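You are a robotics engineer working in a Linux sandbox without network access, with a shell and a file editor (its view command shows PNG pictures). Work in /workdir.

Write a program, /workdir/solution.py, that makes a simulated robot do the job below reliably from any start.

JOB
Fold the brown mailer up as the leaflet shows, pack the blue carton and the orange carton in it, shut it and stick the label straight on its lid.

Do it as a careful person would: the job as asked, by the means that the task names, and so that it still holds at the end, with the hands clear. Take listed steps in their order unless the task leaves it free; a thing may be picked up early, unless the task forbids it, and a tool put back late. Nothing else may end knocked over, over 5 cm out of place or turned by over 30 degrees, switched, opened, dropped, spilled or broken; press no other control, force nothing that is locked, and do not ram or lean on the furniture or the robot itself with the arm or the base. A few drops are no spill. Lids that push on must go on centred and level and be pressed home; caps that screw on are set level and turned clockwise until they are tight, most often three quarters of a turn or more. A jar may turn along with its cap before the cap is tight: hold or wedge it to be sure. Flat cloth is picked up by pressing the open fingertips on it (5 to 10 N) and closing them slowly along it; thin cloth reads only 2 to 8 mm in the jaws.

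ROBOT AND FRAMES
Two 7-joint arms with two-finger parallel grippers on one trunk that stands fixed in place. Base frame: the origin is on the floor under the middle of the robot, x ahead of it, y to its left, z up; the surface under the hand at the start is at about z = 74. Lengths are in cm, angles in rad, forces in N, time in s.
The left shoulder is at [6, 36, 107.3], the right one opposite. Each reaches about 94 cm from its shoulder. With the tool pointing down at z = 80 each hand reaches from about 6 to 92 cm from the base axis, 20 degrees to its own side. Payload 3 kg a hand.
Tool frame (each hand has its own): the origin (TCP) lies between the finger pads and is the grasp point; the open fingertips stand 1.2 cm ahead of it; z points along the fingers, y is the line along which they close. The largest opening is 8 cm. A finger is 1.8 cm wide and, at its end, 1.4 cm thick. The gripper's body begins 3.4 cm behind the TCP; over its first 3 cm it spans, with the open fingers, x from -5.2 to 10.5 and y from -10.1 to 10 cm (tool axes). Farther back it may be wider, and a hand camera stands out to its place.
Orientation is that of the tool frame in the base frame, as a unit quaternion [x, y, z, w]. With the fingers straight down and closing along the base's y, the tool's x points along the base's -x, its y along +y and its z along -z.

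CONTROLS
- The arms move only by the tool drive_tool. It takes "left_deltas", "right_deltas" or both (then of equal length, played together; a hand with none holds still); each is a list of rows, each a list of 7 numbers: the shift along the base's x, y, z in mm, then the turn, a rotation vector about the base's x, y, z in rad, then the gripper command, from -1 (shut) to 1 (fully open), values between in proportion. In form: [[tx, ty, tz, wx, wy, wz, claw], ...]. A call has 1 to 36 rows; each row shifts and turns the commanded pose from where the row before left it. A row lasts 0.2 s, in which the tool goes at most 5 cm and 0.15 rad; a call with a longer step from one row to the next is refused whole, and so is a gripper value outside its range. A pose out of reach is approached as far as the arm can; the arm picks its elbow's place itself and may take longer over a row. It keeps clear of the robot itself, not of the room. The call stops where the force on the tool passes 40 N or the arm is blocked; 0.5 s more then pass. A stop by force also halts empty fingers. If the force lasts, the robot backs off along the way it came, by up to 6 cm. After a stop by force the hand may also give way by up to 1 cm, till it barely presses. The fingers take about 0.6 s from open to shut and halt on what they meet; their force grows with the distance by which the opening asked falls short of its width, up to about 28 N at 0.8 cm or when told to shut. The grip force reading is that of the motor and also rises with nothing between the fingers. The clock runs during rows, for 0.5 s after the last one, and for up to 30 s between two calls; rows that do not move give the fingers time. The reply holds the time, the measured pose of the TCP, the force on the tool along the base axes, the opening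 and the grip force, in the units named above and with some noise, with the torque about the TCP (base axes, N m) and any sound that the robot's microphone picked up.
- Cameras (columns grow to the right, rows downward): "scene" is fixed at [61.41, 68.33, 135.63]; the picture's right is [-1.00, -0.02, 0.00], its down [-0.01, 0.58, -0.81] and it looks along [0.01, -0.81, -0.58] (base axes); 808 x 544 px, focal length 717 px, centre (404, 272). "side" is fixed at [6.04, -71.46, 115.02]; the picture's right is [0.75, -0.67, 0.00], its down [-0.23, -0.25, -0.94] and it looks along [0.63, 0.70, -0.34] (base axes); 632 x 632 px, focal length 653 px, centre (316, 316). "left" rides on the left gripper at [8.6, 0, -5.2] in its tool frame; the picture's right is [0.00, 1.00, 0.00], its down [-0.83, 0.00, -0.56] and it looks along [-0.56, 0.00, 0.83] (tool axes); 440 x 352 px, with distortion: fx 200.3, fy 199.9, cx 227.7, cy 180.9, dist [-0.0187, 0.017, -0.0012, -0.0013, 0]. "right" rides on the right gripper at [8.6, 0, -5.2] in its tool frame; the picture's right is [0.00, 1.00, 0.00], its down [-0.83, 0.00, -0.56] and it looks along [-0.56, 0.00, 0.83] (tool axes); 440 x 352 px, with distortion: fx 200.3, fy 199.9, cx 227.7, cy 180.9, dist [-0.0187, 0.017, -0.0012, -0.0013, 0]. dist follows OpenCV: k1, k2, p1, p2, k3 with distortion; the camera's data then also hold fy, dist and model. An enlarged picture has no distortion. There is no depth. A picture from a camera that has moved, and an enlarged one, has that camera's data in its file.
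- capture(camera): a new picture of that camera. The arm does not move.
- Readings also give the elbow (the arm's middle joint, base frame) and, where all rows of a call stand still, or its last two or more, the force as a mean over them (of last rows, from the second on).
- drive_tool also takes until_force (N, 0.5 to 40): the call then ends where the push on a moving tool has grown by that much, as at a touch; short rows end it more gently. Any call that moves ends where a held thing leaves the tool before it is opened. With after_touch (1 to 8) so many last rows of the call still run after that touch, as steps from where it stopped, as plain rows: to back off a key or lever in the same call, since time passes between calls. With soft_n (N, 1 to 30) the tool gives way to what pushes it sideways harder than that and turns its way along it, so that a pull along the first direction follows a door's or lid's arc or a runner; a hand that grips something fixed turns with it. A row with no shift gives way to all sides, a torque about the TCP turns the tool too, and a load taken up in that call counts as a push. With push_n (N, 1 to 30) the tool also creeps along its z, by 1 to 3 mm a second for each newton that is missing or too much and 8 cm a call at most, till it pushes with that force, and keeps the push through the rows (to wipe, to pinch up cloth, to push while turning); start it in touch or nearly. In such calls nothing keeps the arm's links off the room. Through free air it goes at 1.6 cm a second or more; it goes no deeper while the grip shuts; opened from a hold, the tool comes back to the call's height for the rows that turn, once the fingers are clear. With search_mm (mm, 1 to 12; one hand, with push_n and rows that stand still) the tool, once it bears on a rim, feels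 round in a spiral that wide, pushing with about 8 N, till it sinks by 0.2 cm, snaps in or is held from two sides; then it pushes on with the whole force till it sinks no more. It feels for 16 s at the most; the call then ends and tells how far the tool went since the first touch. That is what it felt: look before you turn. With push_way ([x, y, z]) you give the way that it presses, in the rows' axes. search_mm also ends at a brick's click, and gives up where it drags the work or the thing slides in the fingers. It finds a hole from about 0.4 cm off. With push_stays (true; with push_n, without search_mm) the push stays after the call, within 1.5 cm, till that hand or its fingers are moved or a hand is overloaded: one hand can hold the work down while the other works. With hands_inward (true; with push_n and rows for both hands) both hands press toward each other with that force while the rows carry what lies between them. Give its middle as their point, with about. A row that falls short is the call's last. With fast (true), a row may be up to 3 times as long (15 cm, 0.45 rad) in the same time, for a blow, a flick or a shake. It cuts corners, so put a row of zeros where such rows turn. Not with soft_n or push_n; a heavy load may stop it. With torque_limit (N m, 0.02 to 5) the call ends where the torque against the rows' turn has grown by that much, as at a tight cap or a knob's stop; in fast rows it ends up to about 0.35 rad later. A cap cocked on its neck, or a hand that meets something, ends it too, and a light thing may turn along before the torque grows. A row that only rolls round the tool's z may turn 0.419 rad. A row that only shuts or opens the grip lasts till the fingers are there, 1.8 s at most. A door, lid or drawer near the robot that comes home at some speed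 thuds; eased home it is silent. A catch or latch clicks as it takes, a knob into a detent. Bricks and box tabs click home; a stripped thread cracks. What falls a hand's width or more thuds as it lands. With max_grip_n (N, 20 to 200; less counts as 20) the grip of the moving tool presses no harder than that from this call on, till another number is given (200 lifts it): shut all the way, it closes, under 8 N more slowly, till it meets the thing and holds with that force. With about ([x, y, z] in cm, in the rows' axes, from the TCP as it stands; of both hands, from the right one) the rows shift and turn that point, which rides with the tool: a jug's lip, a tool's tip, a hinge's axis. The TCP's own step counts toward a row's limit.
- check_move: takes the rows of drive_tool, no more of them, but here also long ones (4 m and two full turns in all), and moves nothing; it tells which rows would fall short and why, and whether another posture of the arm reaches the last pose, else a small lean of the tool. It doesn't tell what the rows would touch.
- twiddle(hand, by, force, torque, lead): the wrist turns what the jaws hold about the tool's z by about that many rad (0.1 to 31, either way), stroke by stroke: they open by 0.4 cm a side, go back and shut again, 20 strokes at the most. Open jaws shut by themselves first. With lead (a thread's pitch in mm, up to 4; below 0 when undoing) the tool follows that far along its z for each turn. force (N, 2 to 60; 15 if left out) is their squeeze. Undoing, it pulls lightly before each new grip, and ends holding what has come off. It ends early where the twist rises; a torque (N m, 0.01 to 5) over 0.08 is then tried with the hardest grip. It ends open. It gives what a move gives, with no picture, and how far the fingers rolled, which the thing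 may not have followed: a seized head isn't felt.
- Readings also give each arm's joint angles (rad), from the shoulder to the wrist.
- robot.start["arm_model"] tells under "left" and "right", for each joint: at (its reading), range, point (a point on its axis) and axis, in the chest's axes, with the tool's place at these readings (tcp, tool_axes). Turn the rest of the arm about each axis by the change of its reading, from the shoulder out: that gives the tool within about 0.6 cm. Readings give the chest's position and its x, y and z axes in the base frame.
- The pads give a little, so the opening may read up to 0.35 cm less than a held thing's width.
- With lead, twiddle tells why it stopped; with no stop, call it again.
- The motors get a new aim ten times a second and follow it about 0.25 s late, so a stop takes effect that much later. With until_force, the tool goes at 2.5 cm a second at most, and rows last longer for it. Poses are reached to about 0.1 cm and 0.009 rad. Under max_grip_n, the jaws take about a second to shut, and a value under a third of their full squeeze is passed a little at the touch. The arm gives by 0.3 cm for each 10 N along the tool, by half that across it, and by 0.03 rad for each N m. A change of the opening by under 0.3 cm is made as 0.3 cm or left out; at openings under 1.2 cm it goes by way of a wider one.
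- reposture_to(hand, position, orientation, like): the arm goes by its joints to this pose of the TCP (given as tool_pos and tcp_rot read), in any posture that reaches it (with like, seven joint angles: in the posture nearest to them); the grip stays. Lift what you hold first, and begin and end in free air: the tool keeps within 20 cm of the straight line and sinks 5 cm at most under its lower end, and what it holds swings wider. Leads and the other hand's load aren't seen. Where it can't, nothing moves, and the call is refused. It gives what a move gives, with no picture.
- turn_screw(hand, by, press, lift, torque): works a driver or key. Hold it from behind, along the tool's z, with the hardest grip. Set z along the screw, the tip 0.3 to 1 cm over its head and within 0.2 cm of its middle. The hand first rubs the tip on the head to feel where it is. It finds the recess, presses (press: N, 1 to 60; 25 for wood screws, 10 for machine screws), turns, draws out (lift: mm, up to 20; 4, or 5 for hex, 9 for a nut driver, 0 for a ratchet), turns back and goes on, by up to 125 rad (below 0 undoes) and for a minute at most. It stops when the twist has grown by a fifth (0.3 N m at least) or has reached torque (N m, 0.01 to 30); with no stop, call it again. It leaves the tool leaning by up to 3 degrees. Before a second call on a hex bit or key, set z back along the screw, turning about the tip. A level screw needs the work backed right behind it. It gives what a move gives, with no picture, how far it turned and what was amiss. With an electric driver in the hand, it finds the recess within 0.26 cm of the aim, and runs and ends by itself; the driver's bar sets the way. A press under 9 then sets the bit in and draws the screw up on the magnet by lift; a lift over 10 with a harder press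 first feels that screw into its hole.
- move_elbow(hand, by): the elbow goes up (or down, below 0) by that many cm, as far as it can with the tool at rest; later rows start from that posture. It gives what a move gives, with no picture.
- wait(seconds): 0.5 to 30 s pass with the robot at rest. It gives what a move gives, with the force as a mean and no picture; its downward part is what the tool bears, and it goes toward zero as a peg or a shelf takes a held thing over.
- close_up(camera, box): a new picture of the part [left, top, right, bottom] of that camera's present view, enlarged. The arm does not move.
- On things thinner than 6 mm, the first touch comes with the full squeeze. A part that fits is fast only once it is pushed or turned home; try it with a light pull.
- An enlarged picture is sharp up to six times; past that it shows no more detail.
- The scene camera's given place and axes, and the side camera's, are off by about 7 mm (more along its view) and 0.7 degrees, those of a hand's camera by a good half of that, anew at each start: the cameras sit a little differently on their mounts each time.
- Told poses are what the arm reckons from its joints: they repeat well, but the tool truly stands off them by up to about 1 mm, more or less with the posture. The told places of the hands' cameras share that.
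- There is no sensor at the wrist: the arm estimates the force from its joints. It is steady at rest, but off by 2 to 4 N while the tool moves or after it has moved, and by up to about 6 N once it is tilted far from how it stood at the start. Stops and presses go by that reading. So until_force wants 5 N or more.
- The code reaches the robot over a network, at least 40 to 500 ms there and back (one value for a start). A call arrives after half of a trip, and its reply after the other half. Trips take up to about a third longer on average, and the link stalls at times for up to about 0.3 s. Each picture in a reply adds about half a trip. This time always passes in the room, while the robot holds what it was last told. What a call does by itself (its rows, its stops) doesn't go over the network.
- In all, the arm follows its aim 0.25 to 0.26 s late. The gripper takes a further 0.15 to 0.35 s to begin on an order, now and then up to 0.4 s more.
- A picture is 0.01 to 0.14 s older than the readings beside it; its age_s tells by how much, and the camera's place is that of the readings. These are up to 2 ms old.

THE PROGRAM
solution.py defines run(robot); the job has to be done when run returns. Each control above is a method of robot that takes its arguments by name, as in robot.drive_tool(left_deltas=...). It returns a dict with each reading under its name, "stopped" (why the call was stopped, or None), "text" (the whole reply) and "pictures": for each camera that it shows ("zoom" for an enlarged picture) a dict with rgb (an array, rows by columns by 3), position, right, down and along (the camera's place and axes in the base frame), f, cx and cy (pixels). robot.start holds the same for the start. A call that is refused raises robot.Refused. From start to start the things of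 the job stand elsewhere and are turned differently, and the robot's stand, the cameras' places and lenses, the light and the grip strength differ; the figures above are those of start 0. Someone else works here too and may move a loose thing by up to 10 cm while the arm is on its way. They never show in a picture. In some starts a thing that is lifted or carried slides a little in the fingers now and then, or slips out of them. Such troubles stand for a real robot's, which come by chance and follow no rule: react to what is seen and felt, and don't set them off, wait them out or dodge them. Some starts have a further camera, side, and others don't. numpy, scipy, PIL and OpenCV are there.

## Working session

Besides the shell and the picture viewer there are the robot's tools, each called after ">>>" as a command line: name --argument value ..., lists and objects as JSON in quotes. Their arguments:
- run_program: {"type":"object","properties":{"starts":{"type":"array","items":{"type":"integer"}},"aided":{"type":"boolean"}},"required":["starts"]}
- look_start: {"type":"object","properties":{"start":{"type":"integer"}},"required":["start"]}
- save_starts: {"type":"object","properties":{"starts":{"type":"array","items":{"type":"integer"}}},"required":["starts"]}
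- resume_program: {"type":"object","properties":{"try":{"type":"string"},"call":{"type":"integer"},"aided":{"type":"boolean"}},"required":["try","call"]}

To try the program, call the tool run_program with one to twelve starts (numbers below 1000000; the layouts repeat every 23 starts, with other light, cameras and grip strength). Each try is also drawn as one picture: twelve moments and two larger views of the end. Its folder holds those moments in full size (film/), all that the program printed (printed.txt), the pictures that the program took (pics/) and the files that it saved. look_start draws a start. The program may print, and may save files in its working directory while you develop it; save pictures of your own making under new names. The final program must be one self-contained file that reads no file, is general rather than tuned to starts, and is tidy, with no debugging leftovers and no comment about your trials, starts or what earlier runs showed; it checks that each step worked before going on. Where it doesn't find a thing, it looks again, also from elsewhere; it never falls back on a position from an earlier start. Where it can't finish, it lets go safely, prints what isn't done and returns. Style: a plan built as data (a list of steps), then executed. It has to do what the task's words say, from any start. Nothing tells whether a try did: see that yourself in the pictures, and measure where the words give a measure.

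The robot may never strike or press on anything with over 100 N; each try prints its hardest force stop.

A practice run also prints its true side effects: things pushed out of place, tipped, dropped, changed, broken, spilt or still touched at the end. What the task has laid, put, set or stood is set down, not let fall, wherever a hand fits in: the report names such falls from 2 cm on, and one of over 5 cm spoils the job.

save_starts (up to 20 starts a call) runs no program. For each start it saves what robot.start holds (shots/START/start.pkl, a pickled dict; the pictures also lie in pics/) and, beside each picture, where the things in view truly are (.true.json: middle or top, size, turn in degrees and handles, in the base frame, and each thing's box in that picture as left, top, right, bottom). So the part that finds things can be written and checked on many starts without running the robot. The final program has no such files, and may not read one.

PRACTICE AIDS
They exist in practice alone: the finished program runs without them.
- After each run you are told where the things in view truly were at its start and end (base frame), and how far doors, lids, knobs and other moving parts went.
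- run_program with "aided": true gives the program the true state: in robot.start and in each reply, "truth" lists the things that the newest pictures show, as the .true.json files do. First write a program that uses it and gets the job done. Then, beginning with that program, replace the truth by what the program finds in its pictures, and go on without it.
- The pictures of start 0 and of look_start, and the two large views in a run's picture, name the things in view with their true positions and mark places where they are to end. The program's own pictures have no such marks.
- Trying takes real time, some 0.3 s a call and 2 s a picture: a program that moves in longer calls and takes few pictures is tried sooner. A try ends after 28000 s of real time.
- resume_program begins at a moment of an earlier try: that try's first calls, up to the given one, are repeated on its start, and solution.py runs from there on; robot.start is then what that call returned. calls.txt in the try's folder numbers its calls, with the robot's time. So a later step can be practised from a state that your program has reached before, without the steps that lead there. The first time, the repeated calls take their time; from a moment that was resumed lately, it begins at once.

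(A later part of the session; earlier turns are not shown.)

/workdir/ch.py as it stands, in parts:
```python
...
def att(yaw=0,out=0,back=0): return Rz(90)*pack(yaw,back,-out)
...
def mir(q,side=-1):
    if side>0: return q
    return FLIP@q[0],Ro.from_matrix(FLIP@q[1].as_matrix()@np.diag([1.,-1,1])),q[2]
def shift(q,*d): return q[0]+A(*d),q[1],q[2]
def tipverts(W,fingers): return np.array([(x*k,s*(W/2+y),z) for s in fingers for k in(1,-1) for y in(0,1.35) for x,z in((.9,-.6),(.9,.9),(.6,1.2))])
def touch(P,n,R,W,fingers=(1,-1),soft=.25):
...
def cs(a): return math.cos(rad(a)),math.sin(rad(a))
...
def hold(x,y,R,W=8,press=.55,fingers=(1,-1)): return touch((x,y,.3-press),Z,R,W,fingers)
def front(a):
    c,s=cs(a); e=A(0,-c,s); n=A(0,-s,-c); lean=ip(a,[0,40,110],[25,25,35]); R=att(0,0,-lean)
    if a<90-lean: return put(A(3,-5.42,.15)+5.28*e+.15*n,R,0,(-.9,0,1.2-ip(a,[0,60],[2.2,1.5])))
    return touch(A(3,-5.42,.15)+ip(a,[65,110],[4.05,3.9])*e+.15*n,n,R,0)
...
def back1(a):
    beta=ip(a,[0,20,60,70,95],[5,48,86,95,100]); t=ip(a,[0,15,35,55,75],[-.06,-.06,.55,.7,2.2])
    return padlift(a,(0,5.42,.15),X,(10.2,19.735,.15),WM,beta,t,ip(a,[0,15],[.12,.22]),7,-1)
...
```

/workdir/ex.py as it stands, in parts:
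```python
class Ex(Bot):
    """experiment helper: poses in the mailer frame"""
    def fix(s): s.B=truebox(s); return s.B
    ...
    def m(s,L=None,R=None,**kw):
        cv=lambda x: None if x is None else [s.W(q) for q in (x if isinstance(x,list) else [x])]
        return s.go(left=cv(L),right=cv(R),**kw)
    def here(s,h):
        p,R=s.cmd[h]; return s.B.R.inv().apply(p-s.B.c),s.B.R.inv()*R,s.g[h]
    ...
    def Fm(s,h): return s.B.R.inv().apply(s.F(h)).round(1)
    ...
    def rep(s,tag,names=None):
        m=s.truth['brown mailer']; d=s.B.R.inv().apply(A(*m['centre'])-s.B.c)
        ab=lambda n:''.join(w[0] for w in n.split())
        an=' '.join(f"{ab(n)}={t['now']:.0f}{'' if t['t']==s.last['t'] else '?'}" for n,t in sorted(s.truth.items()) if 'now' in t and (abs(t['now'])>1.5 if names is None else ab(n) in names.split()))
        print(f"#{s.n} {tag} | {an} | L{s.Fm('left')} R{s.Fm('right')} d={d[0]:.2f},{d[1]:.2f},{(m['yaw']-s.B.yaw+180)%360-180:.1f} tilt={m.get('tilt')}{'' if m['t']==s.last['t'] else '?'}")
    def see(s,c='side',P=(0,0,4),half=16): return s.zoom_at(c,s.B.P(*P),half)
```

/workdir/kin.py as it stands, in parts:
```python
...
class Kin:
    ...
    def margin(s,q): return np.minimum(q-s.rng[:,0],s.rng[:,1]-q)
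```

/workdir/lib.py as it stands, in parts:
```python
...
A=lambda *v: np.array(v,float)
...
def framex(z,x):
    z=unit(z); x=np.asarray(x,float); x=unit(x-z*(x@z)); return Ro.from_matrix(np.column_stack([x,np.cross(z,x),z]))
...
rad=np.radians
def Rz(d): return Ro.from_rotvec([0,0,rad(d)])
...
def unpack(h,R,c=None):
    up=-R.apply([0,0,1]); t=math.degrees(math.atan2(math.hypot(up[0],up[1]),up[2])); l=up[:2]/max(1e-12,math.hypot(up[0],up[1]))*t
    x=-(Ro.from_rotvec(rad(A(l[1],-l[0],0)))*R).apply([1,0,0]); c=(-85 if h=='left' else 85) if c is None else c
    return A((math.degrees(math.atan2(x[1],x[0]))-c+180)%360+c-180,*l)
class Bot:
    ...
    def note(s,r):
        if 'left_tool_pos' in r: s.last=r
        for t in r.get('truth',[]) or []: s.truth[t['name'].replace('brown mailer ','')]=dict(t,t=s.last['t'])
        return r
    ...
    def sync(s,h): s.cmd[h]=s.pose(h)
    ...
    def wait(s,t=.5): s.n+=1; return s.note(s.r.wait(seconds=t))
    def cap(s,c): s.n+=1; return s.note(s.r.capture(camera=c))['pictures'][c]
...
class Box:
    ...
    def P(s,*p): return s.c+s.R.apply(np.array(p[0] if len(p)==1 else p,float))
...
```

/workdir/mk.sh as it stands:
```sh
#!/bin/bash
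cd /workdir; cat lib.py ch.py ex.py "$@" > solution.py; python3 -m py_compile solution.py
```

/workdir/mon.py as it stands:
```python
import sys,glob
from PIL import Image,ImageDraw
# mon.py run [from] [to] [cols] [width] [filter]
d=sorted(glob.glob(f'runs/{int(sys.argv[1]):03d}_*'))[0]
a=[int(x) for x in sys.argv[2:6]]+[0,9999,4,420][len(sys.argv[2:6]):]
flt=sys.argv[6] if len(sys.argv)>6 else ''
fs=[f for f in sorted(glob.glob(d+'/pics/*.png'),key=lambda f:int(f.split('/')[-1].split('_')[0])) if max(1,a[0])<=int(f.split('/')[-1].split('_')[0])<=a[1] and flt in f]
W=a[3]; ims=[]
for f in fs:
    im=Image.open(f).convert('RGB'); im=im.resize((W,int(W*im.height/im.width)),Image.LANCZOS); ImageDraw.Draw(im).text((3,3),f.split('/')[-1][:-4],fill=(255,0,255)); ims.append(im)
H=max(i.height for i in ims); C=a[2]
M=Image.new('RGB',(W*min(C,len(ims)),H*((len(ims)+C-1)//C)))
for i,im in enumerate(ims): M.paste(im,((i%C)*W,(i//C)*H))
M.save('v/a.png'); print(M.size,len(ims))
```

View /workdir/runs/030_start2/film.png

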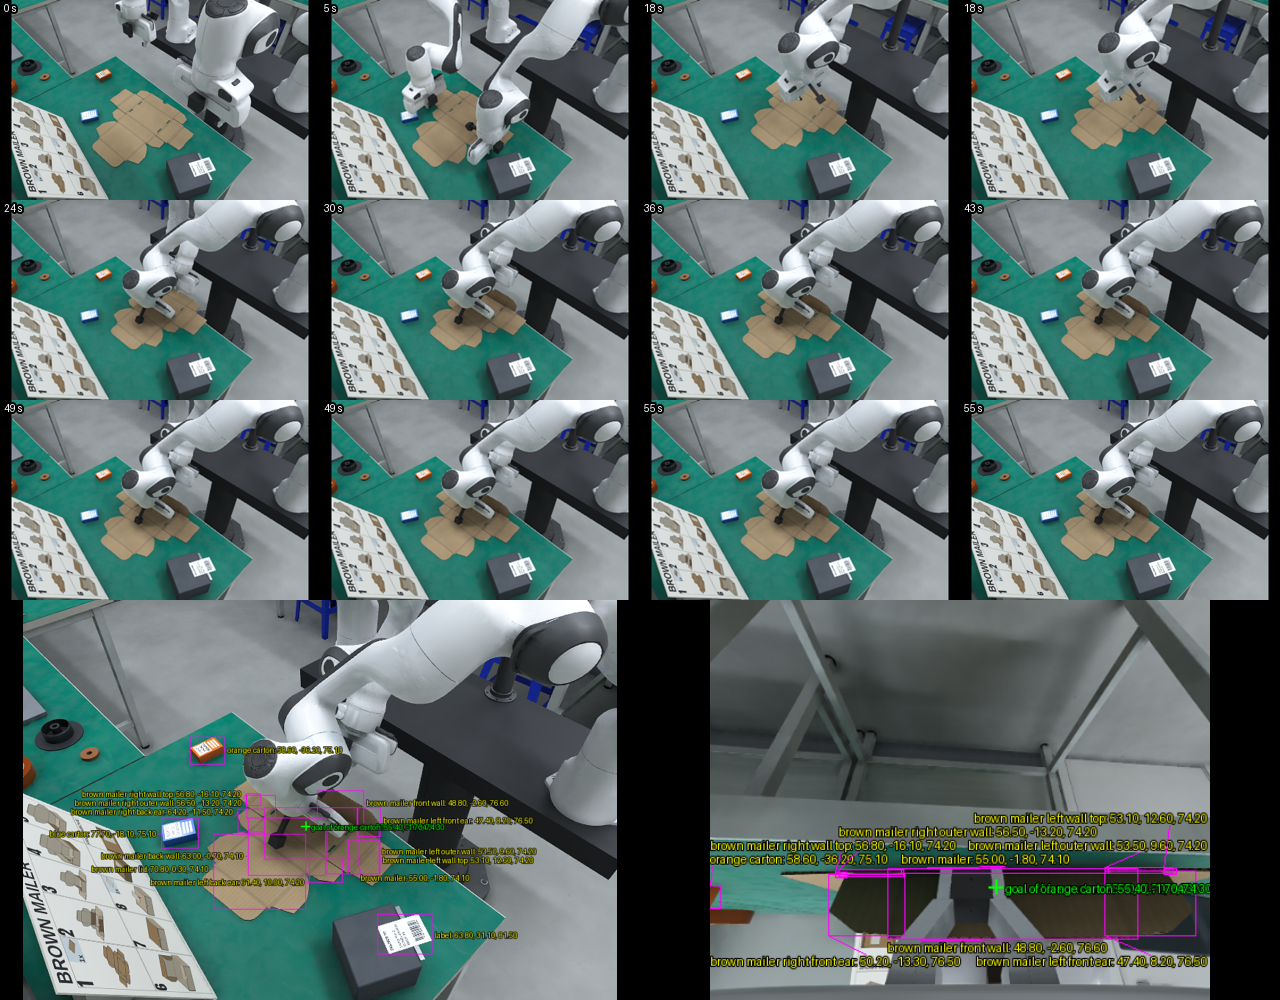

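```bash
cd /workdir && cat > e14.py <<'EOF'
def run(robot):
    b=Ex(robot); b.cap('side'); b.B=Box((49.4,-2.3),-84)
    def j(t):
        print(t,b.last['t'],'L',A(*b.last['left_joint angles']),b.last['left_elbow'],b.last['left_tool_pos'],b.Fm('left'),'R',A(*b.last['right_joint angles']),b.last['right_elbow'],b.Fm('right'))
    j('0')
    for a in (120,100,85,70,55):
        r=b.m(R=front(a),v=12,hold=1); j(a)
    for i in range(3): b.wait(1); j('w')
EOF
./mk.sh e14.py
```

```text
(no output)
```

>>> resume_program --try "030_start2" --call 11 --aided true

```text
start 2: the program ran to its end; ended at 41 s after 9 calls; force stops 0; side effects: pk mailer is still touched; picture: runs/031_start2/film.png
truly, at the start (base frame, cm): brown mailer middle [58.9, -1.4, 74.1], turned -84.0 degrees; blue carton middle [77.7, -18.1, 75.1], turned 65.0 degrees; brown mailer inside top [59.3, -1.3, 74.3], turned -84.0 degrees; orange carton middle [58.6, -36.2, 75.1], turned 85.0 degrees; label middle [63.8, 31.1, 81.5], turned -115.0 degrees; brown mailer right front ear middle [52.2, -13.0, 74.1], turned to -0.0 degrees (shut 90.0, open 0.0); brown mailer right inner wall middle [60.7, -18.7, 74.1], turned to 0.0 degrees (shut 90.0, open 0.0); brown mailer right wall top middle [60.4, -15.8, 74.1], turned to 0.0 degrees (shut 90.0, open 0.0); brown mailer right outer wall middle [60.1, -12.8, 74.1], turned to -0.0 degrees (shut 90.0, open 0.0); label feeder middle [67.9, 29.1, 77.7], turned -115.0 degrees; brown mailer front wall middle [50.9, -2.2, 74.1], turned to 0.0 degrees (shut 90.0, open 0.0); brown mailer right back ear middle [67.9, -11.3, 74.1], turned to 0.0 degrees (shut 90.0, open 0.0); brown mailer left inner wall middle [57.0, 15.9, 74.1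], turned to 0.0 degrees (shut 90.0, open 0.0); brown mailer back wall middle [66.9, -0.5, 74.1], turned to -0.0 degrees (shut 90.0, open 0.0); brown mailer left wall top middle [57.3, 13.0, 74.1], turned to 0.0 degrees (shut 90.0, open 0.0); brown mailer left back ear middle [65.6, 10.3, 74.1], turned to 0.0 degrees (shut 90.0, open 0.0)
truly, at the end (base frame, cm): brown mailer middle [49.9, -2.3, 74.1], turned -84.0 degrees; blue carton middle [77.7, -18.1, 75.1], turned 65.0 degrees; brown mailer inside top [50.3, -2.3, 74.3], turned -84.0 degrees; orange carton middle [58.6, -36.2, 75.1], turned 85.0 degrees; label middle [63.8, 31.1, 81.5], turned -115.0 degrees; brown mailer back wall middle [57.9, -1.4, 74.2], turned to 0.2 degrees (shut 90.0, open 0.0); brown mailer front wall middle [43.8, -3.0, 76.6], turned to 72.3 degrees (shut 90.0, open 0.0); brown mailer right front ear middle [45.0, -13.8, 76.5], turned to -0.4 degrees (shut 90.0, open 0.0); brown mailer right back ear middle [59.0, -12.2, 74.2], turned to 0.1 degrees (shut 90.0, open 0.0); brown mailer left back ear middle [56.6, 9.3, 74.2], turned to 0.1 degrees (shut 90.0, open 0.0); brown mailer right outer wall middle [51.2, -13.7, 74.2], turned to 0.4 degrees (shut 90.0, open 0.0); brown mailer left outer wall middle [48.6, 9.1, 74.2], turned to 0.4 degrees (shut 90.0, open 0.0); brown mailer lid middle [65.8, -0.5, 74.2], turned to 0.1 degrees (shut 90.0, open 0.0); brown mailer left front ear middle [42.6, 7.8, 76.5], turned to -0.5 degrees (shut 90.0, open 0.0); brown mailer right wall top middle [51.5, -16.7, 74.2], turned to -0.0 degrees (shut 90.0, open 0.0); brown mailer left wall top middle [48.3, 12.1, 74.2], turned to -0.0 degrees (shut 90.0, open 0.0)
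truly, parts that move: brown mailer right front ear turns from 90 (shut) to 0 (open) degrees: -0 at the start, -0.4 to 0.1 on the way, -0.4 at the end; brown mailer right inner wall turns from 90 (shut) to 0 (open) degrees: 0 at the start, 0 to 0 on the way, 0 at the end; brown mailer right wall top turns from 90 (shut) to 0 (open) degrees: 0 at the start, 0 to 0 on the way, -0 at the end; brown mailer right outer wall turns from 90 (shut) to 0 (open) degrees: -0 at the start, -0 to 0.4 on the way, 0.4 at the end; brown mailer front wall turns from 90 (shut) to 0 (open) degrees: 0 at the start, 0 to 132.3 on the way, 72.3 at the end; brown mailer right back ear turns from 90 (shut) to 0 (open) degrees: 0 at the start, 0 to 0.1 on the way, 0.1 at the end; brown mailer left inner wall turns from 90 (shut) to 0 (open) degrees: 0 at the start, 0 to 0 on the way, 0 at the end; brown mailer back wall turns from 90 (shut) to 0 (open) degrees: -0 at the start, -0 to 0.3 on the way, 0.2 at the end
0 28.1 L [ 0.41  0.86  0.21  1.61  0.15  1.06 -2.55] [32.08, 22.69, 121.8] [53.74, -1.92, 75.79] [-0.6  4.7  8. ] R [ 1.7   0.91 -1.    2.52 -0.55 -0.45  1.53] [9.31, -7.61, 123.2] [ 0.5 -5.4  0.1]
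120 30.0 L [ 0.41  0.86  0.21  1.61  0.15  1.06 -2.55] [32.08, 22.69, 121.8] [53.73, -1.92, 75.79] [-0.7  4.5  7.8] R [ 1.74  0.89 -1.01  2.56 -0.53 -0.45  1.52] [8.19, -7.8, 123.71] [ 2.2 -1.   2.4]
100 31.2 L [ 0.41  0.86  0.21  1.61  0.15  1.06 -2.55] [32.08, 22.69, 121.8] [53.72, -1.92, 75.79] [-0.9  4.3  8.1] R [ 1.76  0.85 -1.02  2.59 -0.54 -0.43  1.52] [7.99, -8.61, 124.91] [ 1.9 -1.   0. ]
85 32.4 L [ 0.41  0.86  0.21  1.61  0.15  1.06 -2.55] [32.08, 22.69, 121.8] [53.72, -1.92, 75.79] [-1.1  4.2  8.2] R [ 1.75  0.8  -1.01  2.61 -0.57 -0.4   1.51] [8.21, -9.41, 126.11] [ 2.2 -0.9  1.1]
70 33.8 L [ 0.41  0.86  0.21  1.61  0.15  1.06 -2.55] [32.08, 22.69, 121.8] [53.71, -1.92, 75.79] [-0.8  4.3  7.7] R [ 1.71  0.76 -0.97  2.61 -0.6  -0.38  1.51] [9.2, -10.19, 127.1] [ 3.  -0.8  0.5]
55 35.0 L [ 0.41  0.86  0.21  1.61  0.15  1.06 -2.55] [32.08, 22.69, 121.8] [53.7, -1.93, 75.79] [-1.1  3.8  8.6] R [ 1.7   0.72 -0.95  2.62 -0.62 -0.35  1.5 ] [9.48, -10.79, 127.81] [ 1.5 -1.3  0.9]
w 36.8 L [ 0.41  0.86  0.21  1.61  0.15  1.06 -2.55] [32.08, 22.69, 121.8] [53.7, -1.93, 75.79] [-1.1  3.8  8.4] R [ 1.7   0.72 -0.95  2.62 -0.62 -0.35  1.5 ] [9.48, -10.79, 127.81] [ 1.3 -1.1  0.9]
w 38.6 L [ 0.41  0.86  0.21  1.61  0.15  1.06 -2.55] [32.08, 22.69, 121.8] [53.69, -1.93, 75.79] [-1.1  3.6  8.4] R [ 1.7   0.72 -0.95  2.62 -0.62 -0.35  1.5 ] [9.48, -10.79, 127.81] [ 1.4 -1.1  0.9]
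w 40.4 L [ 0.41  0.86  0.21  1.61  0.15  1.06 -2.55] [32.08, 22.69, 121.8] [53.67, -1.91, 75.77] [-1.1  3.5  8.5] R [ 1.7   0.72 -0.95  2.62 -0.62 -0.35  1.5 ] [9.48, -10.79, 127.81] [ 1.3 -1.2  0.9]
```

```bash
cd /workdir
cat > e14.py <<'EOF'
def run(robot):
    b=Ex(robot); b.cap('side'); b.fix()
    b.m(R=[front(x) for x in np.linspace(140,55,6)[1:]],v=8)
    H=mir(hold(0,3.4,att(180,0,28),press=.65)); b.m(L=[shift(H,0,0,1.5),H],v=4,hold=2); b.rep('held')
    a0=55
    for a in (150,160,170,180):
        r=b.m(R=[front(x) for x in np.linspace(a0,a,12)[1:]],v=8,hold=2); b.rep(a); b.see(P=(0,-3,2),half=14)
        if r['stopped']: break
        r=b.m(R=[front(x) for x in np.linspace(a,60,8)[1:]],v=8,hold=2); b.rep('  free'); a0=60
        if r['stopped']: break
EOF
./mk.sh e14.py
```

```text
(no output)
```

>>> resume_program --try "030_start2" --call 11 --aided true

```text
start 2: the program ran to its end; ended at 50 s after 12 calls; force stops 1, the hardest at 43 N; side effects: pk mailer is still touched; pk mailer front is still touched; picture: runs/032_start2/film.png
truly, at the start (base frame, cm): brown mailer middle [58.9, -1.4, 74.1], turned -84.0 degrees; blue carton middle [77.7, -18.1, 75.1], turned 65.0 degrees; brown mailer inside top [59.3, -1.3, 74.3], turned -84.0 degrees; orange carton middle [58.6, -36.2, 75.1], turned 85.0 degrees; label middle [63.8, 31.1, 81.5], turned -115.0 degrees; brown mailer right front ear middle [52.2, -13.0, 74.1], turned to -0.0 degrees (shut 90.0, open 0.0); brown mailer right inner wall middle [60.7, -18.7, 74.1], turned to 0.0 degrees (shut 90.0, open 0.0); brown mailer right wall top middle [60.4, -15.8, 74.1], turned to 0.0 degrees (shut 90.0, open 0.0); brown mailer right outer wall middle [60.1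, -12.8, 74.1], turned to -0.0 degrees (shut 90.0, open 0.0); label feeder middle [67.9, 29.1, 77.7], turned -115.0 degrees; brown mailer front wall middle [50.9, -2.2, 74.1], turned to 0.0 degrees (shut 90.0, open 0.0); brown mailer right back ear middle [67.9, -11.3, 74.1], turned to 0.0 degrees (shut 90.0, open 0.0); brown mailer left inner wall middle [57.0, 15.9, 74.1], turned to 0.0 degrees (shut 90.0, open 0.0); brown mailer back wall middle [66.9, -0.5, 74.1], turned to -0.0 degrees (shut 90.0, open 0.0); brown mailer left wall top middle [57.3, 13.0, 74.1], turned to 0.0 degrees (shut 90.0, open 0.0); brown mailer left back ear middle [65.6, 10.3, 74.1], turned to 0.0 degrees (shut 90.0, open 0.0)
truly, at the end (base frame, cm): brown mailer middle [50.3, -2.4, 74.1], turned -83.0 degrees; blue carton middle [77.7, -18.1, 75.1], turned 65.0 degrees; brown mailer inside top [50.7, -2.3, 74.3], turned -83.0 degrees; orange carton middle [58.6, -36.2, 75.1], turned 85.0 degrees; label middle [63.8, 31.1, 81.5], turned -115.0 degrees; brown mailer front wall middle [47.1, -2.8, 75.6], turned to 145.2 degrees (shut 90.0, open 0.0); brown mailer back wall middle [58.3, -1.4, 74.2], turned to 0.1 degrees (shut 90.0, open 0.0); brown mailer right front ear middle [47.8, -13.4, 76.4], turned to -25.8 degrees (shut 90.0, open 0.0); brown mailer right outer wall middle [51.8, -13.8, 74.2], turned to 0.2 degrees (shut 90.0, open 0.0); brown mailer left back ear middle [56.8, 9.4, 74.2], turned to 0.2 degrees (shut 90.0, open 0.0); brown mailer left outer wall middle [48.9, 9.0, 74.2], turned to 0.4 degrees (shut 90.0, open 0.0); brown mailer right back ear middle [59.5, -12.2, 74.2], turned to 0.3 degrees (shut 90.0, open 0.0); brown mailer right wall top middle [52.1,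 -16.8, 74.2], turned to -0.0 degrees (shut 90.0, open 0.0); brown mailer left front ear middle [45.1, 7.6, 76.4], turned to -25.8 degrees (shut 90.0, open 0.0); brown mailer lid middle [66.1, -0.4, 74.2], turned to -0.1 degrees (shut 90.0, open 0.0); brown mailer left wall top middle [48.5, 12.0, 74.2], turned to -0.0 degrees (shut 90.0, open 0.0)
truly, parts that move: brown mailer right front ear turns from 90 (shut) to 0 (open) degrees: -0 at the start, -30.8 to -0 on the way, -25.8 at the end; brown mailer right inner wall turns from 90 (shut) to 0 (open) degrees: 0 at the start, 0 to 0 on the way, 0 at the end; brown mailer right wall top turns from 90 (shut) to 0 (open) degrees: 0 at the start, 0 to 0 on the way, -0 at the end; brown mailer right outer wall turns from 90 (shut) to 0 (open) degrees: -0 at the start, -0 to 0.4 on the way, 0.2 at the end; brown mailer front wall turns from 90 (shut) to 0 (open) degrees: 0 at the start, 0 to 147.9 on the way, 145.2 at the end; brown mailer right back ear turns from 90 (shut) to 0 (open) degrees: 0 at the start, 0 to 0.3 on the way, 0.3 at the end; brown mailer left inner wall turns from 90 (shut) to 0 (open) degrees: 0 at the start, 0 to 0 on the way, 0 at the end; brown mailer back wall turns from 90 (shut) to 0 (open) degrees: -0 at the start, -0 to 0.3 on the way, 0.1 at the end
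#3 held | fw=72 | L[-11.7 -11.5  31.9] R[ 0.8 -0.1  1.2] d=-0.02,-0.20,0.0 tilt=0
#4 150 | fw=144 lfe=-20 rfe=-20 | L[-8.5 -5.3 28.5] R[  5.5 -19.4   4.7] d=0.11,0.09,1.0 tilt=0
#7   free | fw=81 lfe=-8 rfe=-8 | L[-8.  -5.1 28.7] R[1.  0.5 0.9] d=0.11,0.09,1.0 tilt=0
#8 160 | fw=148 lfe=-29 rfe=-29 | L[-6.6 -2.5 26.7] R[  4.9 -27.2  12.4] d=0.12,0.19,1.0 tilt=0
#10   free | fw=85 lfe=-13 rfe=-13 | L[-7.  -3.3 27.8] R[ 0.6 -0.5 -0.5] d=0.12,0.19,1.0 tilt=0
  STOP 49.6 stopped in row 12 (right hand): the force on the tool passed its limit at 43 N (the readings are from after the stop); the commanded pose is now the measured one []
#11 170 | fw=145 lfe=-24 rfe=-24 | L[-2.6 -0.6  2.2] R[ 4.  -3.5  7.7] d=0.13,0.29,1.0 tilt=0
```

```bash
cd /workdir && cat >> ex.py <<'EOF'
    def press(s,h,n=15,way=(0,0,-1),rows=6):
        r=s.note(s.r.drive_tool(**{h+'_deltas':[[0,0,0,0,0,0,s.g[h]/4-1]]*rows},push_n=n,push_way=list(way),push_stays=True)); s.n+=1; s.sync(h); return r
EOF
cat > e14.py <<'EOF'
def run(robot):
    b=Ex(robot); b.cap('side'); b.fix()
    b.m(R=[front(x) for x in np.linspace(140,55,6)[1:]],v=8)
    H=mir(hold(0,3.4,att(180,0,28),press=0)); b.m(L=[shift(H,0,0,1),H],v=4,hold=2); r=b.press('left',18); print(r['text']); b.rep('held')
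    for a,T in ((135,0),(135,0),(135,0),(135,5),(135,30),(135,30)):
        r=b.m(R=[front(x) for x in np.linspace(60,a,8)[1:]],v=8,hold=2); hi=b.a('fw')
        if r['stopped']: break
        if T: b.wait(T)
        b.rep(T)
        r=b.m(R=[front(x) for x in np.linspace(a,60,8)[1:]],v=8,hold=2); print('   ',hi,'free',b.a('fw'))
        if r['stopped']: break
    b.wait(30); print(b.a('fw'))
EOF
./mk.sh e14.py
```

```text
(no output)
```

>>> resume_program --try "030_start2" --call 11 --aided true

```text
start 2: the program ran to its end; ended at 165 s after 20 calls; force stops 0; side effects: pk mailer is still touched; picture: runs/033_start2/film.png
truly, at the start (base frame, cm): brown mailer middle [58.9, -1.4, 74.1], turned -84.0 degrees; blue carton middle [77.7, -18.1, 75.1], turned 65.0 degrees; brown mailer inside top [59.3, -1.3, 74.3], turned -84.0 degrees; orange carton middle [58.6, -36.2, 75.1], turned 85.0 degrees; label middle [63.8, 31.1, 81.5], turned -115.0 degrees; brown mailer right front ear middle [52.2, -13.0, 74.1], turned to -0.0 degrees (shut 90.0, open 0.0); brown mailer right inner wall middle [60.7, -18.7, 74.1], turned to 0.0 degrees (shut 90.0, open 0.0); brown mailer right wall top middle [60.4, -15.8, 74.1], turned to 0.0 degrees (shut 90.0, open 0.0); brown mailer right outer wall middle [60.1, -12.8, 74.1], turned to -0.0 degrees (shut 90.0, open 0.0); label feeder middle [67.9, 29.1, 77.7], turned -115.0 degrees; brown mailer front wall middle [50.9, -2.2, 74.1], turned to 0.0 degrees (shut 90.0, open 0.0); brown mailer right back ear middle [67.9, -11.3, 74.1], turned to 0.0 degrees (shut 90.0, open 0.0); brown mailer left inner wall middle [57.0, 15.9, 74.1], turned to 0.0 degrees (shut 90.0, open 0.0); brown mailer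 back wall middle [66.9, -0.5, 74.1], turned to -0.0 degrees (shut 90.0, open 0.0); brown mailer left wall top middle [57.3, 13.0, 74.1], turned to 0.0 degrees (shut 90.0, open 0.0); brown mailer left back ear middle [65.6, 10.3, 74.1], turned to 0.0 degrees (shut 90.0, open 0.0)
truly, at the end (base frame, cm): brown mailer middle [50.1, -2.4, 74.1], turned -83.0 degrees; blue carton middle [77.7, -18.1, 75.1], turned 65.0 degrees; brown mailer inside top [50.5, -2.4, 74.3], turned -83.0 degrees; orange carton middle [58.6, -36.2, 75.1], turned 85.0 degrees; label middle [63.8, 31.1, 81.5], turned -115.0 degrees; brown mailer front wall middle [44.3, -3.1, 76.7], turned to 80.2 degrees (shut 90.0, open 0.0); brown mailer back wall middle [58.2, -1.5, 74.2], turned to 0.1 degrees (shut 90.0, open 0.0); brown mailer right front ear middle [45.6, -13.9, 76.6], turned to -1.4 degrees (shut 90.0, open 0.0); brown mailer left back ear middle [56.7, 9.3, 74.2], turned to 0.1 degrees (shut 90.0, open 0.0); brown mailer right back ear middle [59.3, -12.3, 74.2], turned to 0.2 degrees (shut 90.0, open 0.0); brown mailer left outer wall middle [48.8, 9.0, 74.2], turned to 0.2 degrees (shut 90.0, open 0.0); brown mailer right outer wall middle [51.5, -13.8, 74.2], turned to 0.2 degrees (shut 90.0, open 0.0); brown mailer lid middle [66.0, -0.5, 74.2], turned to -0.1 degrees (shut 90.0, open 0.0); brown mailer left front ear middle [43.0, 7.6, 76.6], turned to -1.4 degrees (shut 90.0, open 0.0); brown mailer left wall top middle [48.4, 12.0, 74.2], turned to -0.0 degrees (shut 90.0, open 0.0); brown mailer right wall top middle [51.9, -16.8, 74.2], turned to -0.0 degrees (shut 90.0, open 0.0)
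truly, parts that move: brown mailer right front ear turns from 90 (shut) to 0 (open) degrees: -0 at the start, -2.2 to -0 on the way, -1.4 at the end; brown mailer right inner wall turns from 90 (shut) to 0 (open) degrees: 0 at the start, 0 to 0 on the way, 0 at the end; brown mailer right wall top turns from 90 (shut) to 0 (open) degrees: 0 at the start, 0 to 0 on the way, -0 at the end; brown mailer right outer wall turns from 90 (shut) to 0 (open) degrees: -0 at the start, -0 to 0.4 on the way, 0.2 at the end; brown mailer front wall turns from 90 (shut) to 0 (open) degrees: 0 at the start, 0 to 135.6 on the way, 80.2 at the end; brown mailer right back ear turns from 90 (shut) to 0 (open) degrees: 0 at the start, 0 to 0.2 on the way, 0.2 at the end; brown mailer left inner wall turns from 90 (shut) to 0 (open) degrees: 0 at the start, 0 to 0 on the way, 0 at the end; brown mailer back wall turns from 90 (shut) to 0 (open) degrees: -0 at the start, -0 to 0.3 on the way, 0.1 at the end
t: 34.8
left_tool_pos: [52.9, -1.97, 75.76]
left_tcp_rot: [0.967, 0.05, -0.248, 0.013]
left_ft_force: [-8.9, 6.0, 17.9]
left_mean force: [-8.95, 6.05, 17.91]
left_still pressing with: 18
left_moment: [-0.17, 0.07, -0.06]
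left_grip_width: 7.99
left_grasp_force: 0.2
left_joint angles: [0.403, 0.864, 0.227, 1.611, 0.159, 1.082, -2.555]
left_elbow: [32.21, 22.8, 121.71]
right_tool_pos: [41.23, -6.25, 77.61]
right_tcp_rot: [-0.05, 0.971, 0.011, 0.235]
right_ft_force: [0.0, -0.7, 1.3]
right_mean force: [-0.03, -0.75, 1.12]
right_moment: [0.17, 0.12, -0.03]
right_grip_width: 0.0
right_grasp_force: 15.6
right_joint angles: [1.672, 0.719, -0.939, 2.608, -0.635, -0.347, 1.504]
right_elbow: [10.22, -11.01, 127.9]
left joints allow a turn about the tool's z of: [1.571, -5.061]
chest position: [-0.04, 0.01, 107.29]
chest axes: [[1.0, 0.0, 0.0005], [0.0, 1.0, -0.0001], [-0.0005, 0.0001, 1.0]]
#4 held | fw=72 | L[-7.  -8.3 17.9] R[ 0.7 -0.1  1.1] d=-0.02,-0.20,0.0 tilt=0
#5 0 | fw=136 lfe=-2 rfe=-2 | L[-5.4 -6.2 17.1] R[ 1.  -7.5  1. ] d=0.09,-0.11,1.0 tilt=0
    135.6 free 75.6
#7 0 | fw=135 lfe=-2 rfe=-2 | L[-3.3 -5.  16.8] R[ 0.9 -7.   1.1] d=0.10,-0.01,1.0 tilt=0
    135.3 free 77.3
#9 0 | fw=135 lfe=-2 rfe=-2 | L[-3.3 -5.3 18.2] R[ 1.9 -6.6  1.3] d=0.10,-0.01,1.0 tilt=0
    135.4 free 78.4
#12 5 | fw=135 lfe=-2 rfe=-2 | L[-2.7 -4.3 17.4] R[ 1.7 -5.7  2.7] d=0.10,-0.01,1.0 tilt=0
    135.4 free 80.3
#15 30 | fw=134 | L[-1.9 -3.1 16.8] R[ 0.4 -3.5  2.5] d=0.11,0.09,1.0 tilt=0
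    134.8 free 80.3
#18 30 | fw=135 | L[-2.3 -2.2 18.6] R[ 0.8 -5.2  1.9] d=0.11,0.09,1.0 tilt=0
    134.9 free 80.3
80.2
```

```bash
cd /workdir
cat > e15.py <<'EOF'
def run(robot):
    b=Ex(robot); b.cap('side'); b.fix()
    b.m(R=[front(x) for x in np.linspace(60,142,8)[1:]],v=8); b.press('right',16,rows=36); b.rep('pressed'); b.see(P=(0,-3,2))
    b.m(R=shift(b.here('right'),0,-1,3),v=5); b.m(R=shift(front(80),0,-3,6),L=shift(b.here('left'),0,0,3),v=10,hold=2); b.rep('free')
    b.fix()
    H=mir(hold(2,-.8,att(0,0,-8),press=0)); q=back1(0)
    b.m(R=[(A(22,-8,14),att(90),7),(A(24,14,14),att(90),7)],L=[shift(b.here('left'),0,0,8),shift(b.here('left'),0,0,8)],v=25)
    b.m(L=[shift(H,0,0,10),shift(H,0,0,.5)],R=[shift(q,.5,1.5,6),shift(q,.3,.9,1)],v=20)
    b.press('left',18); b.rep('held'); b.see(P=(5,10,4),half=22)
EOF
./mk.sh e15.py; python3 - <<'EOF'
exec(open('/workdir/lib.py').read()); exec(open('/workdir/ch.py').read())
for a in (0,10,20,40,60,95): q=back1(a); print(a,q[0],unpack('right',Rz(-90)*q[1]).round())
EOF
tail -3 runs/033_start2/calls.txt
```

```text
0 [ 9.04 16.44  1.56] [71.  5. -2.]
10 [ 9.28 16.52  4.69] [71. 15. -9.]
20 [ 9.62 16.24  7.48] [ 73.  26. -15.]
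40 [ 9.86 13.52 11.27] [ 78.  25. -18.]
60 [10.09  9.52 13.95] [ 84.  25. -20.]
95 [10.    0.76 13.55] [ 93.   5. -19.]
29 131.1 s wait
30 133.8 s drive_tool
31 164.6 s wait
```

>>> resume_program --try "033_start2" --call 16 --aided true

```text
start 2: the program ran to its end; ended at 67 s after 11 calls; force stops 1, the hardest at 40 N; side effects: pk mailer is still touched; picture: runs/034_start2/film.png
truly, at the start (base frame, cm): brown mailer middle [58.9, -1.4, 74.1], turned -84.0 degrees; blue carton middle [77.7, -18.1, 75.1], turned 65.0 degrees; brown mailer inside top [59.3, -1.3, 74.3], turned -84.0 degrees; orange carton middle [58.6, -36.2, 75.1], turned 85.0 degrees; label middle [63.8, 31.1, 81.5], turned -115.0 degrees; brown mailer right front ear middle [52.2, -13.0, 74.1], turned to -0.0 degrees (shut 90.0, open 0.0); brown mailer right inner wall middle [60.7, -18.7, 74.1], turned to 0.0 degrees (shut 90.0, open 0.0); brown mailer right wall top middle [60.4, -15.8, 74.1], turned to 0.0 degrees (shut 90.0, open 0.0); brown mailer right outer wall middle [60.1, -12.8, 74.1], turned to -0.0 degrees (shut 90.0, open 0.0); label feeder middle [67.9, 29.1, 77.7], turned -115.0 degrees; brown mailer front wall middle [50.9, -2.2, 74.1], turned to 0.0 degrees (shut 90.0, open 0.0); brown mailer right back ear middle [67.9, -11.3, 74.1], turned to 0.0 degrees (shut 90.0, open 0.0); brown mailer left inner wall middle [57.0, 15.9, 74.1], turned to 0.0 degrees (shut 90.0, open 0.0); brown mailer back wall middle [66.9, -0.5, 74.1], turned to -0.0 degrees (shut 90.0, open 0.0); brown mailer left wall top middle [57.3, 13.0, 74.1], turned to 0.0 degrees (shut 90.0, open 0.0); brown mailer left back ear middle [65.6, 10.3, 74.1], turned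 to 0.0 degrees (shut 90.0, open 0.0)
truly, at the end (base frame, cm): brown mailer middle [50.8, -2.4, 74.1], turned -83.0 degrees; blue carton middle [77.7, -18.1, 75.1], turned 65.0 degrees; brown mailer inside top [51.2, -2.4, 74.3], turned -83.0 degrees; orange carton middle [58.6, -36.2, 75.1], turned 85.0 degrees; label middle [63.8, 31.1, 81.5], turned -115.0 degrees; brown mailer right lid wing middle [67.9, -10.0, 74.2], turned to 0.1 degrees (shut 90.0, open 0.0); brown mailer front wall middle [45.2, -3.1, 76.8], turned to 84.9 degrees (shut 90.0, open 0.0); brown mailer back wall middle [58.8, -1.4, 74.2], turned to 0.1 degrees (shut 90.0, open 0.0); brown mailer right back ear middle [60.0, -12.2, 74.2], turned to 0.2 degrees (shut 90.0, open 0.0); brown mailer lid middle [66.6, -0.4, 74.2], turned to 0.0 degrees (shut 90.0, open 0.0); brown mailer left outer wall middle [49.4, 9.0, 74.2], turned to 0.2 degrees (shut 90.0, open 0.0); brown mailer left front ear middle [43.6, 7.6, 76.6], turned to -6.9 degrees (shut 90.0, open 0.0); brown mailer tuck flap middle [74.1, 0.5, 74.2], turned to -0.0 degrees (shut 90.0, open 0.0); brown mailer left back ear middle [57.3, 9.3, 74.2], turned to 0.3 degrees (shut 90.0, open 0.0); brown mailer left wall top middle [49.0, 11.9, 74.2], turned to -0.0 degrees (shut 90.0, open 0.0); brown mailer right outer wall middle [52.3, -13.8, 74.2], turned to 0.1 degrees (shut 90.0, open 0.0)
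truly, parts that move: brown mailer right front ear turns from 90 (shut) to 0 (open) degrees: -0 at the start, -20.4 to -0 on the way, -6.9 at the end; brown mailer right inner wall turns from 90 (shut) to 0 (open) degrees: 0 at the start, 0 to 0 on the way, 0 at the end; brown mailer right wall top turns from 90 (shut) to 0 (open) degrees: 0 at the start, 0 to 0 on the way, -0 at the end; brown mailer right outer wall turns from 90 (shut) to 0 (open) degrees: -0 at the start, -0 to 0.4 on the way, 0.1 at the end; brown mailer front wall turns from 90 (shut) to 0 (open) degrees: 0 at the start, 0 to 143.7 on the way, 84.9 at the end; brown mailer right back ear turns from 90 (shut) to 0 (open) degrees: 0 at the start, 0 to 0.2 on the way, 0.2 at the end; brown mailer left inner wall turns from 90 (shut) to 0 (open) degrees: 0 at the start, 0 to 0 on the way, 0 at the end; brown mailer back wall turns from 90 (shut) to 0 (open) degrees: -0 at the start, -0 to 0.5 on the way, 0.1 at the end
  STOP 40.6 stopped in row 9 (left hand): the force on the tool passed its limit at 40 N (the readings are from after the stop); the commanded pose is now the measured one []
#3 pressed | fw=144 lfe=-20 rfe=-20 | L[-0.7 -2.1 -1. ] R[ 3.  -1.9 14.1] d=-0.05,0.41,0.0 tilt=0
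#7 free | fw=85 lfe=-7 rfe=-7 | L[-0.3 -1.3 -2.2] R[ 2.4 -0.5  0.7] d=0.10,0.79,0.0 tilt=0
#10 held | fw=85 lfe=-7 rfe=-7? | L[-3.9 -2.7 13.6] R[-0.4 -1.2 -0.6] d=0.00,0.00,0.0 tilt=0
```

```bash
cd /workdir && tail -4 runs/034_start2/calls.txt
sed -i 's/for x,z in((.9,-.6),(.9,.9),(.6,1.2))\])/for x,z in((.9,-.6),(.9,1.2))])/' ch.py
sed -i 's/for x,z in((.9,-.6),(.9,.9),(.6,1.2))\])/for x,z in((.9,-.6),(.9,1.2))])/' geom.py
cat > e16.py <<'EOF'
def run(robot):
    b=Ex(robot); b.cap('side'); b.fix(); b.g['right']=7
    b.press('left',18)
    q=back1(0); b.m(R=[shift(q,.3,.9,.02),shift(q,0,0,.02)],v=2,hold=2); b.rep('touch','bw l rlw')
    a0=0
    for a in (3,7,12,20,35,55,75,95):
        r=b.m(R=[back1(x) for x in np.linspace(a0,a,4)[1:]],v=5,w=.4,hold=2); a0=a; b.rep(a,'bw l rlw')
        if a in(12,35,75): b.see(P=(7,12,6),half=16)
        if r['stopped'] or b.a('bw')<a/3-1: break
EOF
./mk.sh e16.py
```

```text
24 57.6 s drive_tool
25 64.3 s drive_tool
26 66.3 s drive_tool
27 66.7 s close_up
```

>>> resume_program --try "034_start2" --call 26 --aided true

```text
start 2: the program ran to its end; ended at 78 s after 8 calls; force stops 1, the hardest at 40 N; side effects: pk mailer is still touched; picture: runs/035_start2/film.png
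truly, at the start (base frame, cm): brown mailer middle [58.9, -1.4, 74.1], turned -84.0 degrees; blue carton middle [77.7, -18.1, 75.1], turned 65.0 degrees; brown mailer inside top [59.3, -1.3, 74.3], turned -84.0 degrees; orange carton middle [58.6, -36.2, 75.1], turned 85.0 degrees; label middle [63.8, 31.1, 81.5], turned -115.0 degrees; brown mailer right front ear middle [52.2, -13.0, 74.1], turned to -0.0 degrees (shut 90.0, open 0.0); brown mailer right inner wall middle [60.7, -18.7, 74.1], turned to 0.0 degrees (shut 90.0, open 0.0); brown mailer right wall top middle [60.4, -15.8, 74.1], turned to 0.0 degrees (shut 90.0, open 0.0); brown mailer right outer wall middle [60.1, -12.8, 74.1], turned to -0.0 degrees (shut 90.0, open 0.0); label feeder middle [67.9, 29.1, 77.7], turned -115.0 degrees; brown mailer front wall middle [50.9, -2.2, 74.1], turned to 0.0 degrees (shut 90.0, open 0.0); brown mailer right back ear middle [67.9, -11.3, 74.1], turned to 0.0 degrees (shut 90.0, open 0.0); brown mailer left inner wall middle [57.0, 15.9, 74.1], turned to 0.0 degrees (shut 90.0, open 0.0); brown mailer back wall middle [66.9, -0.5, 74.1], turned to -0.0 degrees (shut 90.0, open 0.0); brown mailer left wall top middle [57.3, 13.0, 74.1], turned to 0.0 degrees (shut 90.0, open 0.0); brown mailer left back ear middle [65.6, 10.3, 74.1], turned to 0.0 degrees (shut 90.0, open 0.0)
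truly, at the end (base frame, cm): brown mailer middle [50.8, -2.4, 74.1], turned -83.0 degrees; blue carton middle [77.7, -18.1, 75.1], turned 65.0 degrees; brown mailer inside top [51.2, -2.4, 74.3], turned -83.0 degrees; orange carton middle [58.6, -36.2, 75.1], turned 85.0 degrees; label middle [63.8, 31.1, 81.5], turned -115.0 degrees; brown mailer right lid wing middle [67.9, -10.0, 74.2], turned to 1.3 degrees (shut 90.0, open 0.0); brown mailer front wall middle [45.2, -3.2, 76.8], turned to 84.9 degrees (shut 90.0, open 0.0); brown mailer back wall middle [58.8, -1.4, 74.2], turned to 0.1 degrees (shut 90.0, open 0.0); brown mailer left outer wall middle [49.4, 9.0, 74.2], turned to 0.2 degrees (shut 90.0, open 0.0); brown mailer right back ear middle [60.0, -12.2, 74.2], turned to 0.2 degrees (shut 90.0, open 0.0); brown mailer left front ear middle [43.6, 7.6, 76.6], turned to -6.9 degrees (shut 90.0, open 0.0); brown mailer lid middle [66.6, -0.4, 74.2], turned to -0.1 degrees (shut 90.0, open 0.0); brown mailer left back ear middle [57.3, 9.3, 74.2], turned to 0.3 degrees (shut 90.0, open 0.0); brown mailer left wall top middle [49.0, 11.9, 74.2], turned to -0.0 degrees (shut 90.0, open 0.0); brown mailer tuck flap middle [74.1, 0.5, 74.2], turned to -0.0 degrees (shut 90.0, open 0.0); brown mailer right outer wall middle [52.3, -13.9, 74.2], turned to 0.1 degrees (shut 90.0, open 0.0)
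truly, parts that move: brown mailer right front ear turns from 90 (shut) to 0 (open) degrees: -0 at the start, -20.4 to -0 on the way, -6.9 at the end; brown mailer right inner wall turns from 90 (shut) to 0 (open) degrees: 0 at the start, 0 to 0 on the way, 0 at the end; brown mailer right wall top turns from 90 (shut) to 0 (open) degrees: 0 at the start, 0 to 0 on the way, -0 at the end; brown mailer right outer wall turns from 90 (shut) to 0 (open) degrees: -0 at the start, -0 to 0.3 on the way, 0.1 at the end; brown mailer front wall turns from 90 (shut) to 0 (open) degrees: 0 at the start, 0 to 143.7 on the way, 84.9 at the end; brown mailer right back ear turns from 90 (shut) to 0 (open) degrees: 0 at the start, 0 to 0.2 on the way, 0.2 at the end; brown mailer left inner wall turns from 90 (shut) to 0 (open) degrees: 0 at the start, 0 to 0 on the way, 0 at the end; brown mailer back wall turns from 90 (shut) to 0 (open) degrees: -0 at the start, -0 to 4.3 on the way, 0.1 at the end
#3 touch | bw=0 l=0 rlw=0 | L[-5.  -3.8 18.6] R[1.9 3.5 0.1] d=0.00,0.00,0.0 tilt=0
#4 3 | bw=2 l=1 rlw=0 | L[-5.1 -3.8 18.7] R[ 1.3  3.6 -1.4] d=0.00,0.00,0.0 tilt=0
#5 7 | bw=4 l=4 rlw=1 | L[-5.  -3.8 18.7] R[ 0.   2.8 -0.7] d=0.00,0.00,0.0 tilt=0
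#6 12 | bw=0 l=-0 rlw=1 | L[-4.9 -3.6 18.5] R[-1.2  0.1 -0.9] d=0.00,0.00,0.0 tilt=0
```

```bash
cd /workdir && python3 mon.py 35 0 999 3 420 zoom
```

```text
(420, 420) 1
```

View /workdir/v/a.png

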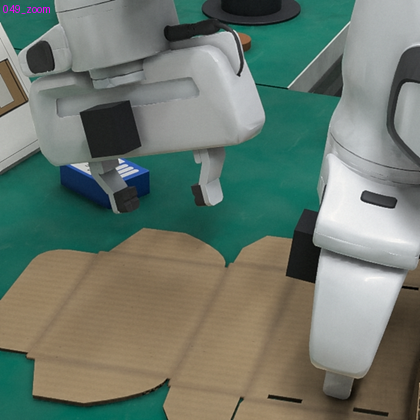

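```bash
cd /workdir
cat > t2.py <<'EOF'
exec(open('lib.py').read()); exec(open('ch.py').read()); from kin import Kin
K={h:Kin(h) for h in('left','right')}
print(K['right'].rng.round(2).tolist())
def rodR(lam,psi,roll=0):
    z=A(-math.sin(rad(lam))*math.cos(rad(psi)),math.sin(rad(lam))*math.sin(rad(psi)),-math.cos(rad(lam)))
    return framex(z,Z)*Rz(roll)
for edge in (39,46,54):
  for yb in (8,-5,-18):
    B=Box((edge+7,yb),-90)
    for psi in(-15,0,20):
        q=A(.016,-.239,.019,2.443,.005,.935,.03); out=[]
        for s in np.linspace(0,1,12): q,e=K['right'].ik(B.P(20-10*s,17,20-15*s),B.R*(att(-70*s,0,0) if s<.5 else Ro.from_rotvec((rodR(68,psi)*att(-35).inv()).as_rotvec()*(s*2-1))*att(-35)),q,n=25,center=.05)
        for a in (20,60,100,140):
            c,s=cs(a); q,e=K['right'].ik(B.P(11,5.4+12*c,12*s),B.R*rodR(68,psi),q,n=60,center=.05); m=K['right'].margin(q); out.append(f'{e:.1f}/q{m.argmin()+1}:{m.min():.2f}')
        print(edge,yb,psi,*out)
EOF
python3 t2.py
```

```text
[[-2.86, 2.86], [-1.73, 1.73], [-2.86, 2.86], [0.1, 3.04], [-2.86, 2.86], [-0.58, 3.12], [-3.65, 2.08]]
39 8 -15 0.0/q2:0.76 0.0/q2:1.00 0.0/q4:0.83 0.0/q4:0.67
39 8 0 0.0/q2:0.79 0.0/q4:0.97 0.0/q4:0.73 0.0/q4:0.60
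39 8 20 0.0/q2:0.73 0.0/q5:0.89 0.0/q5:0.66 0.0/q5:0.51
39 -5 -15 0.0/q2:0.83 0.0/q4:1.02 0.0/q4:0.74 0.0/q4:0.57
39 -5 0 0.0/q2:0.89 0.0/q4:0.87 0.0/q4:0.61 0.0/q4:0.46
39 -5 20 0.0/q2:0.91 0.0/q4:0.74 0.0/q4:0.49 0.0/q4:0.36
39 -18 -15 0.0/q2:0.83 0.0/q4:1.07 0.0/q4:0.79 0.0/q4:0.61
39 -18 0 0.0/q2:0.92 0.0/q4:0.91 0.0/q4:0.64 0.0/q4:0.49
39 -18 20 0.0/q4:0.97 0.0/q4:0.73 0.0/q4:0.47 0.0/q4:0.34
46 8 -15 0.0/q2:0.60 0.0/q2:0.88 0.0/q4:1.05 0.0/q4:0.87
46 8 0 0.0/q2:0.69 0.0/q2:0.93 0.0/q4:0.93 0.0/q4:0.77
46 8 20 0.0/q2:0.67 0.0/q2:0.87 0.0/q5:0.86 0.0/q5:0.66
46 -5 -15 0.0/q2:0.67 0.0/q2:0.94 0.0/q4:0.98 0.0/q4:0.78
46 -5 0 0.0/q2:0.76 0.0/q2:1.02 0.0/q4:0.83 0.0/q4:0.66
46 -5 20 0.0/q2:0.81 0.0/q4:0.96 0.0/q4:0.70 0.0/q4:0.55
46 -18 -15 0.0/q2:0.65 0.0/q2:0.93 0.0/q4:1.02 0.0/q4:0.82
46 -18 0 0.0/q2:0.77 0.0/q2:1.03 0.0/q4:0.86 0.0/q4:0.68
46 -18 20 0.0/q2:0.87 0.0/q4:0.95 0.0/q4:0.68 0.0/q4:0.52
54 8 -15 0.2/q2:0.01 199.1/q2:0.00 132.2/q3:0.00 129.3/q3:0.00
54 8 0 0.0/q2:0.48 0.0/q2:0.78 0.0/q2:0.98 0.0/q2:0.99
54 8 20 0.0/q2:0.56 0.0/q2:0.79 0.0/q2:0.92 0.0/q5:0.87
54 -5 -15 0.0/q2:0.32 0.0/q2:0.73 0.0/q2:0.98 0.0/q2:1.04
54 -5 0 0.0/q2:0.56 0.0/q2:0.85 0.0/q2:1.06 0.0/q4:0.90
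54 -5 20 0.0/q2:0.67 0.0/q2:0.91 0.0/q4:0.94 0.0/q4:0.77
54 -18 -15 0.0/q2:0.09 0.0/q2:0.58 0.0/q2:0.83 0.0/q2:0.90
54 -18 0 0.0/q2:0.54 0.0/q2:0.85 0.0/q2:1.07 0.0/q4:0.93
54 -18 20 0.0/q2:0.70 0.0/q2:0.96 0.0/q4:0.93 0.0/q4:0.75
```

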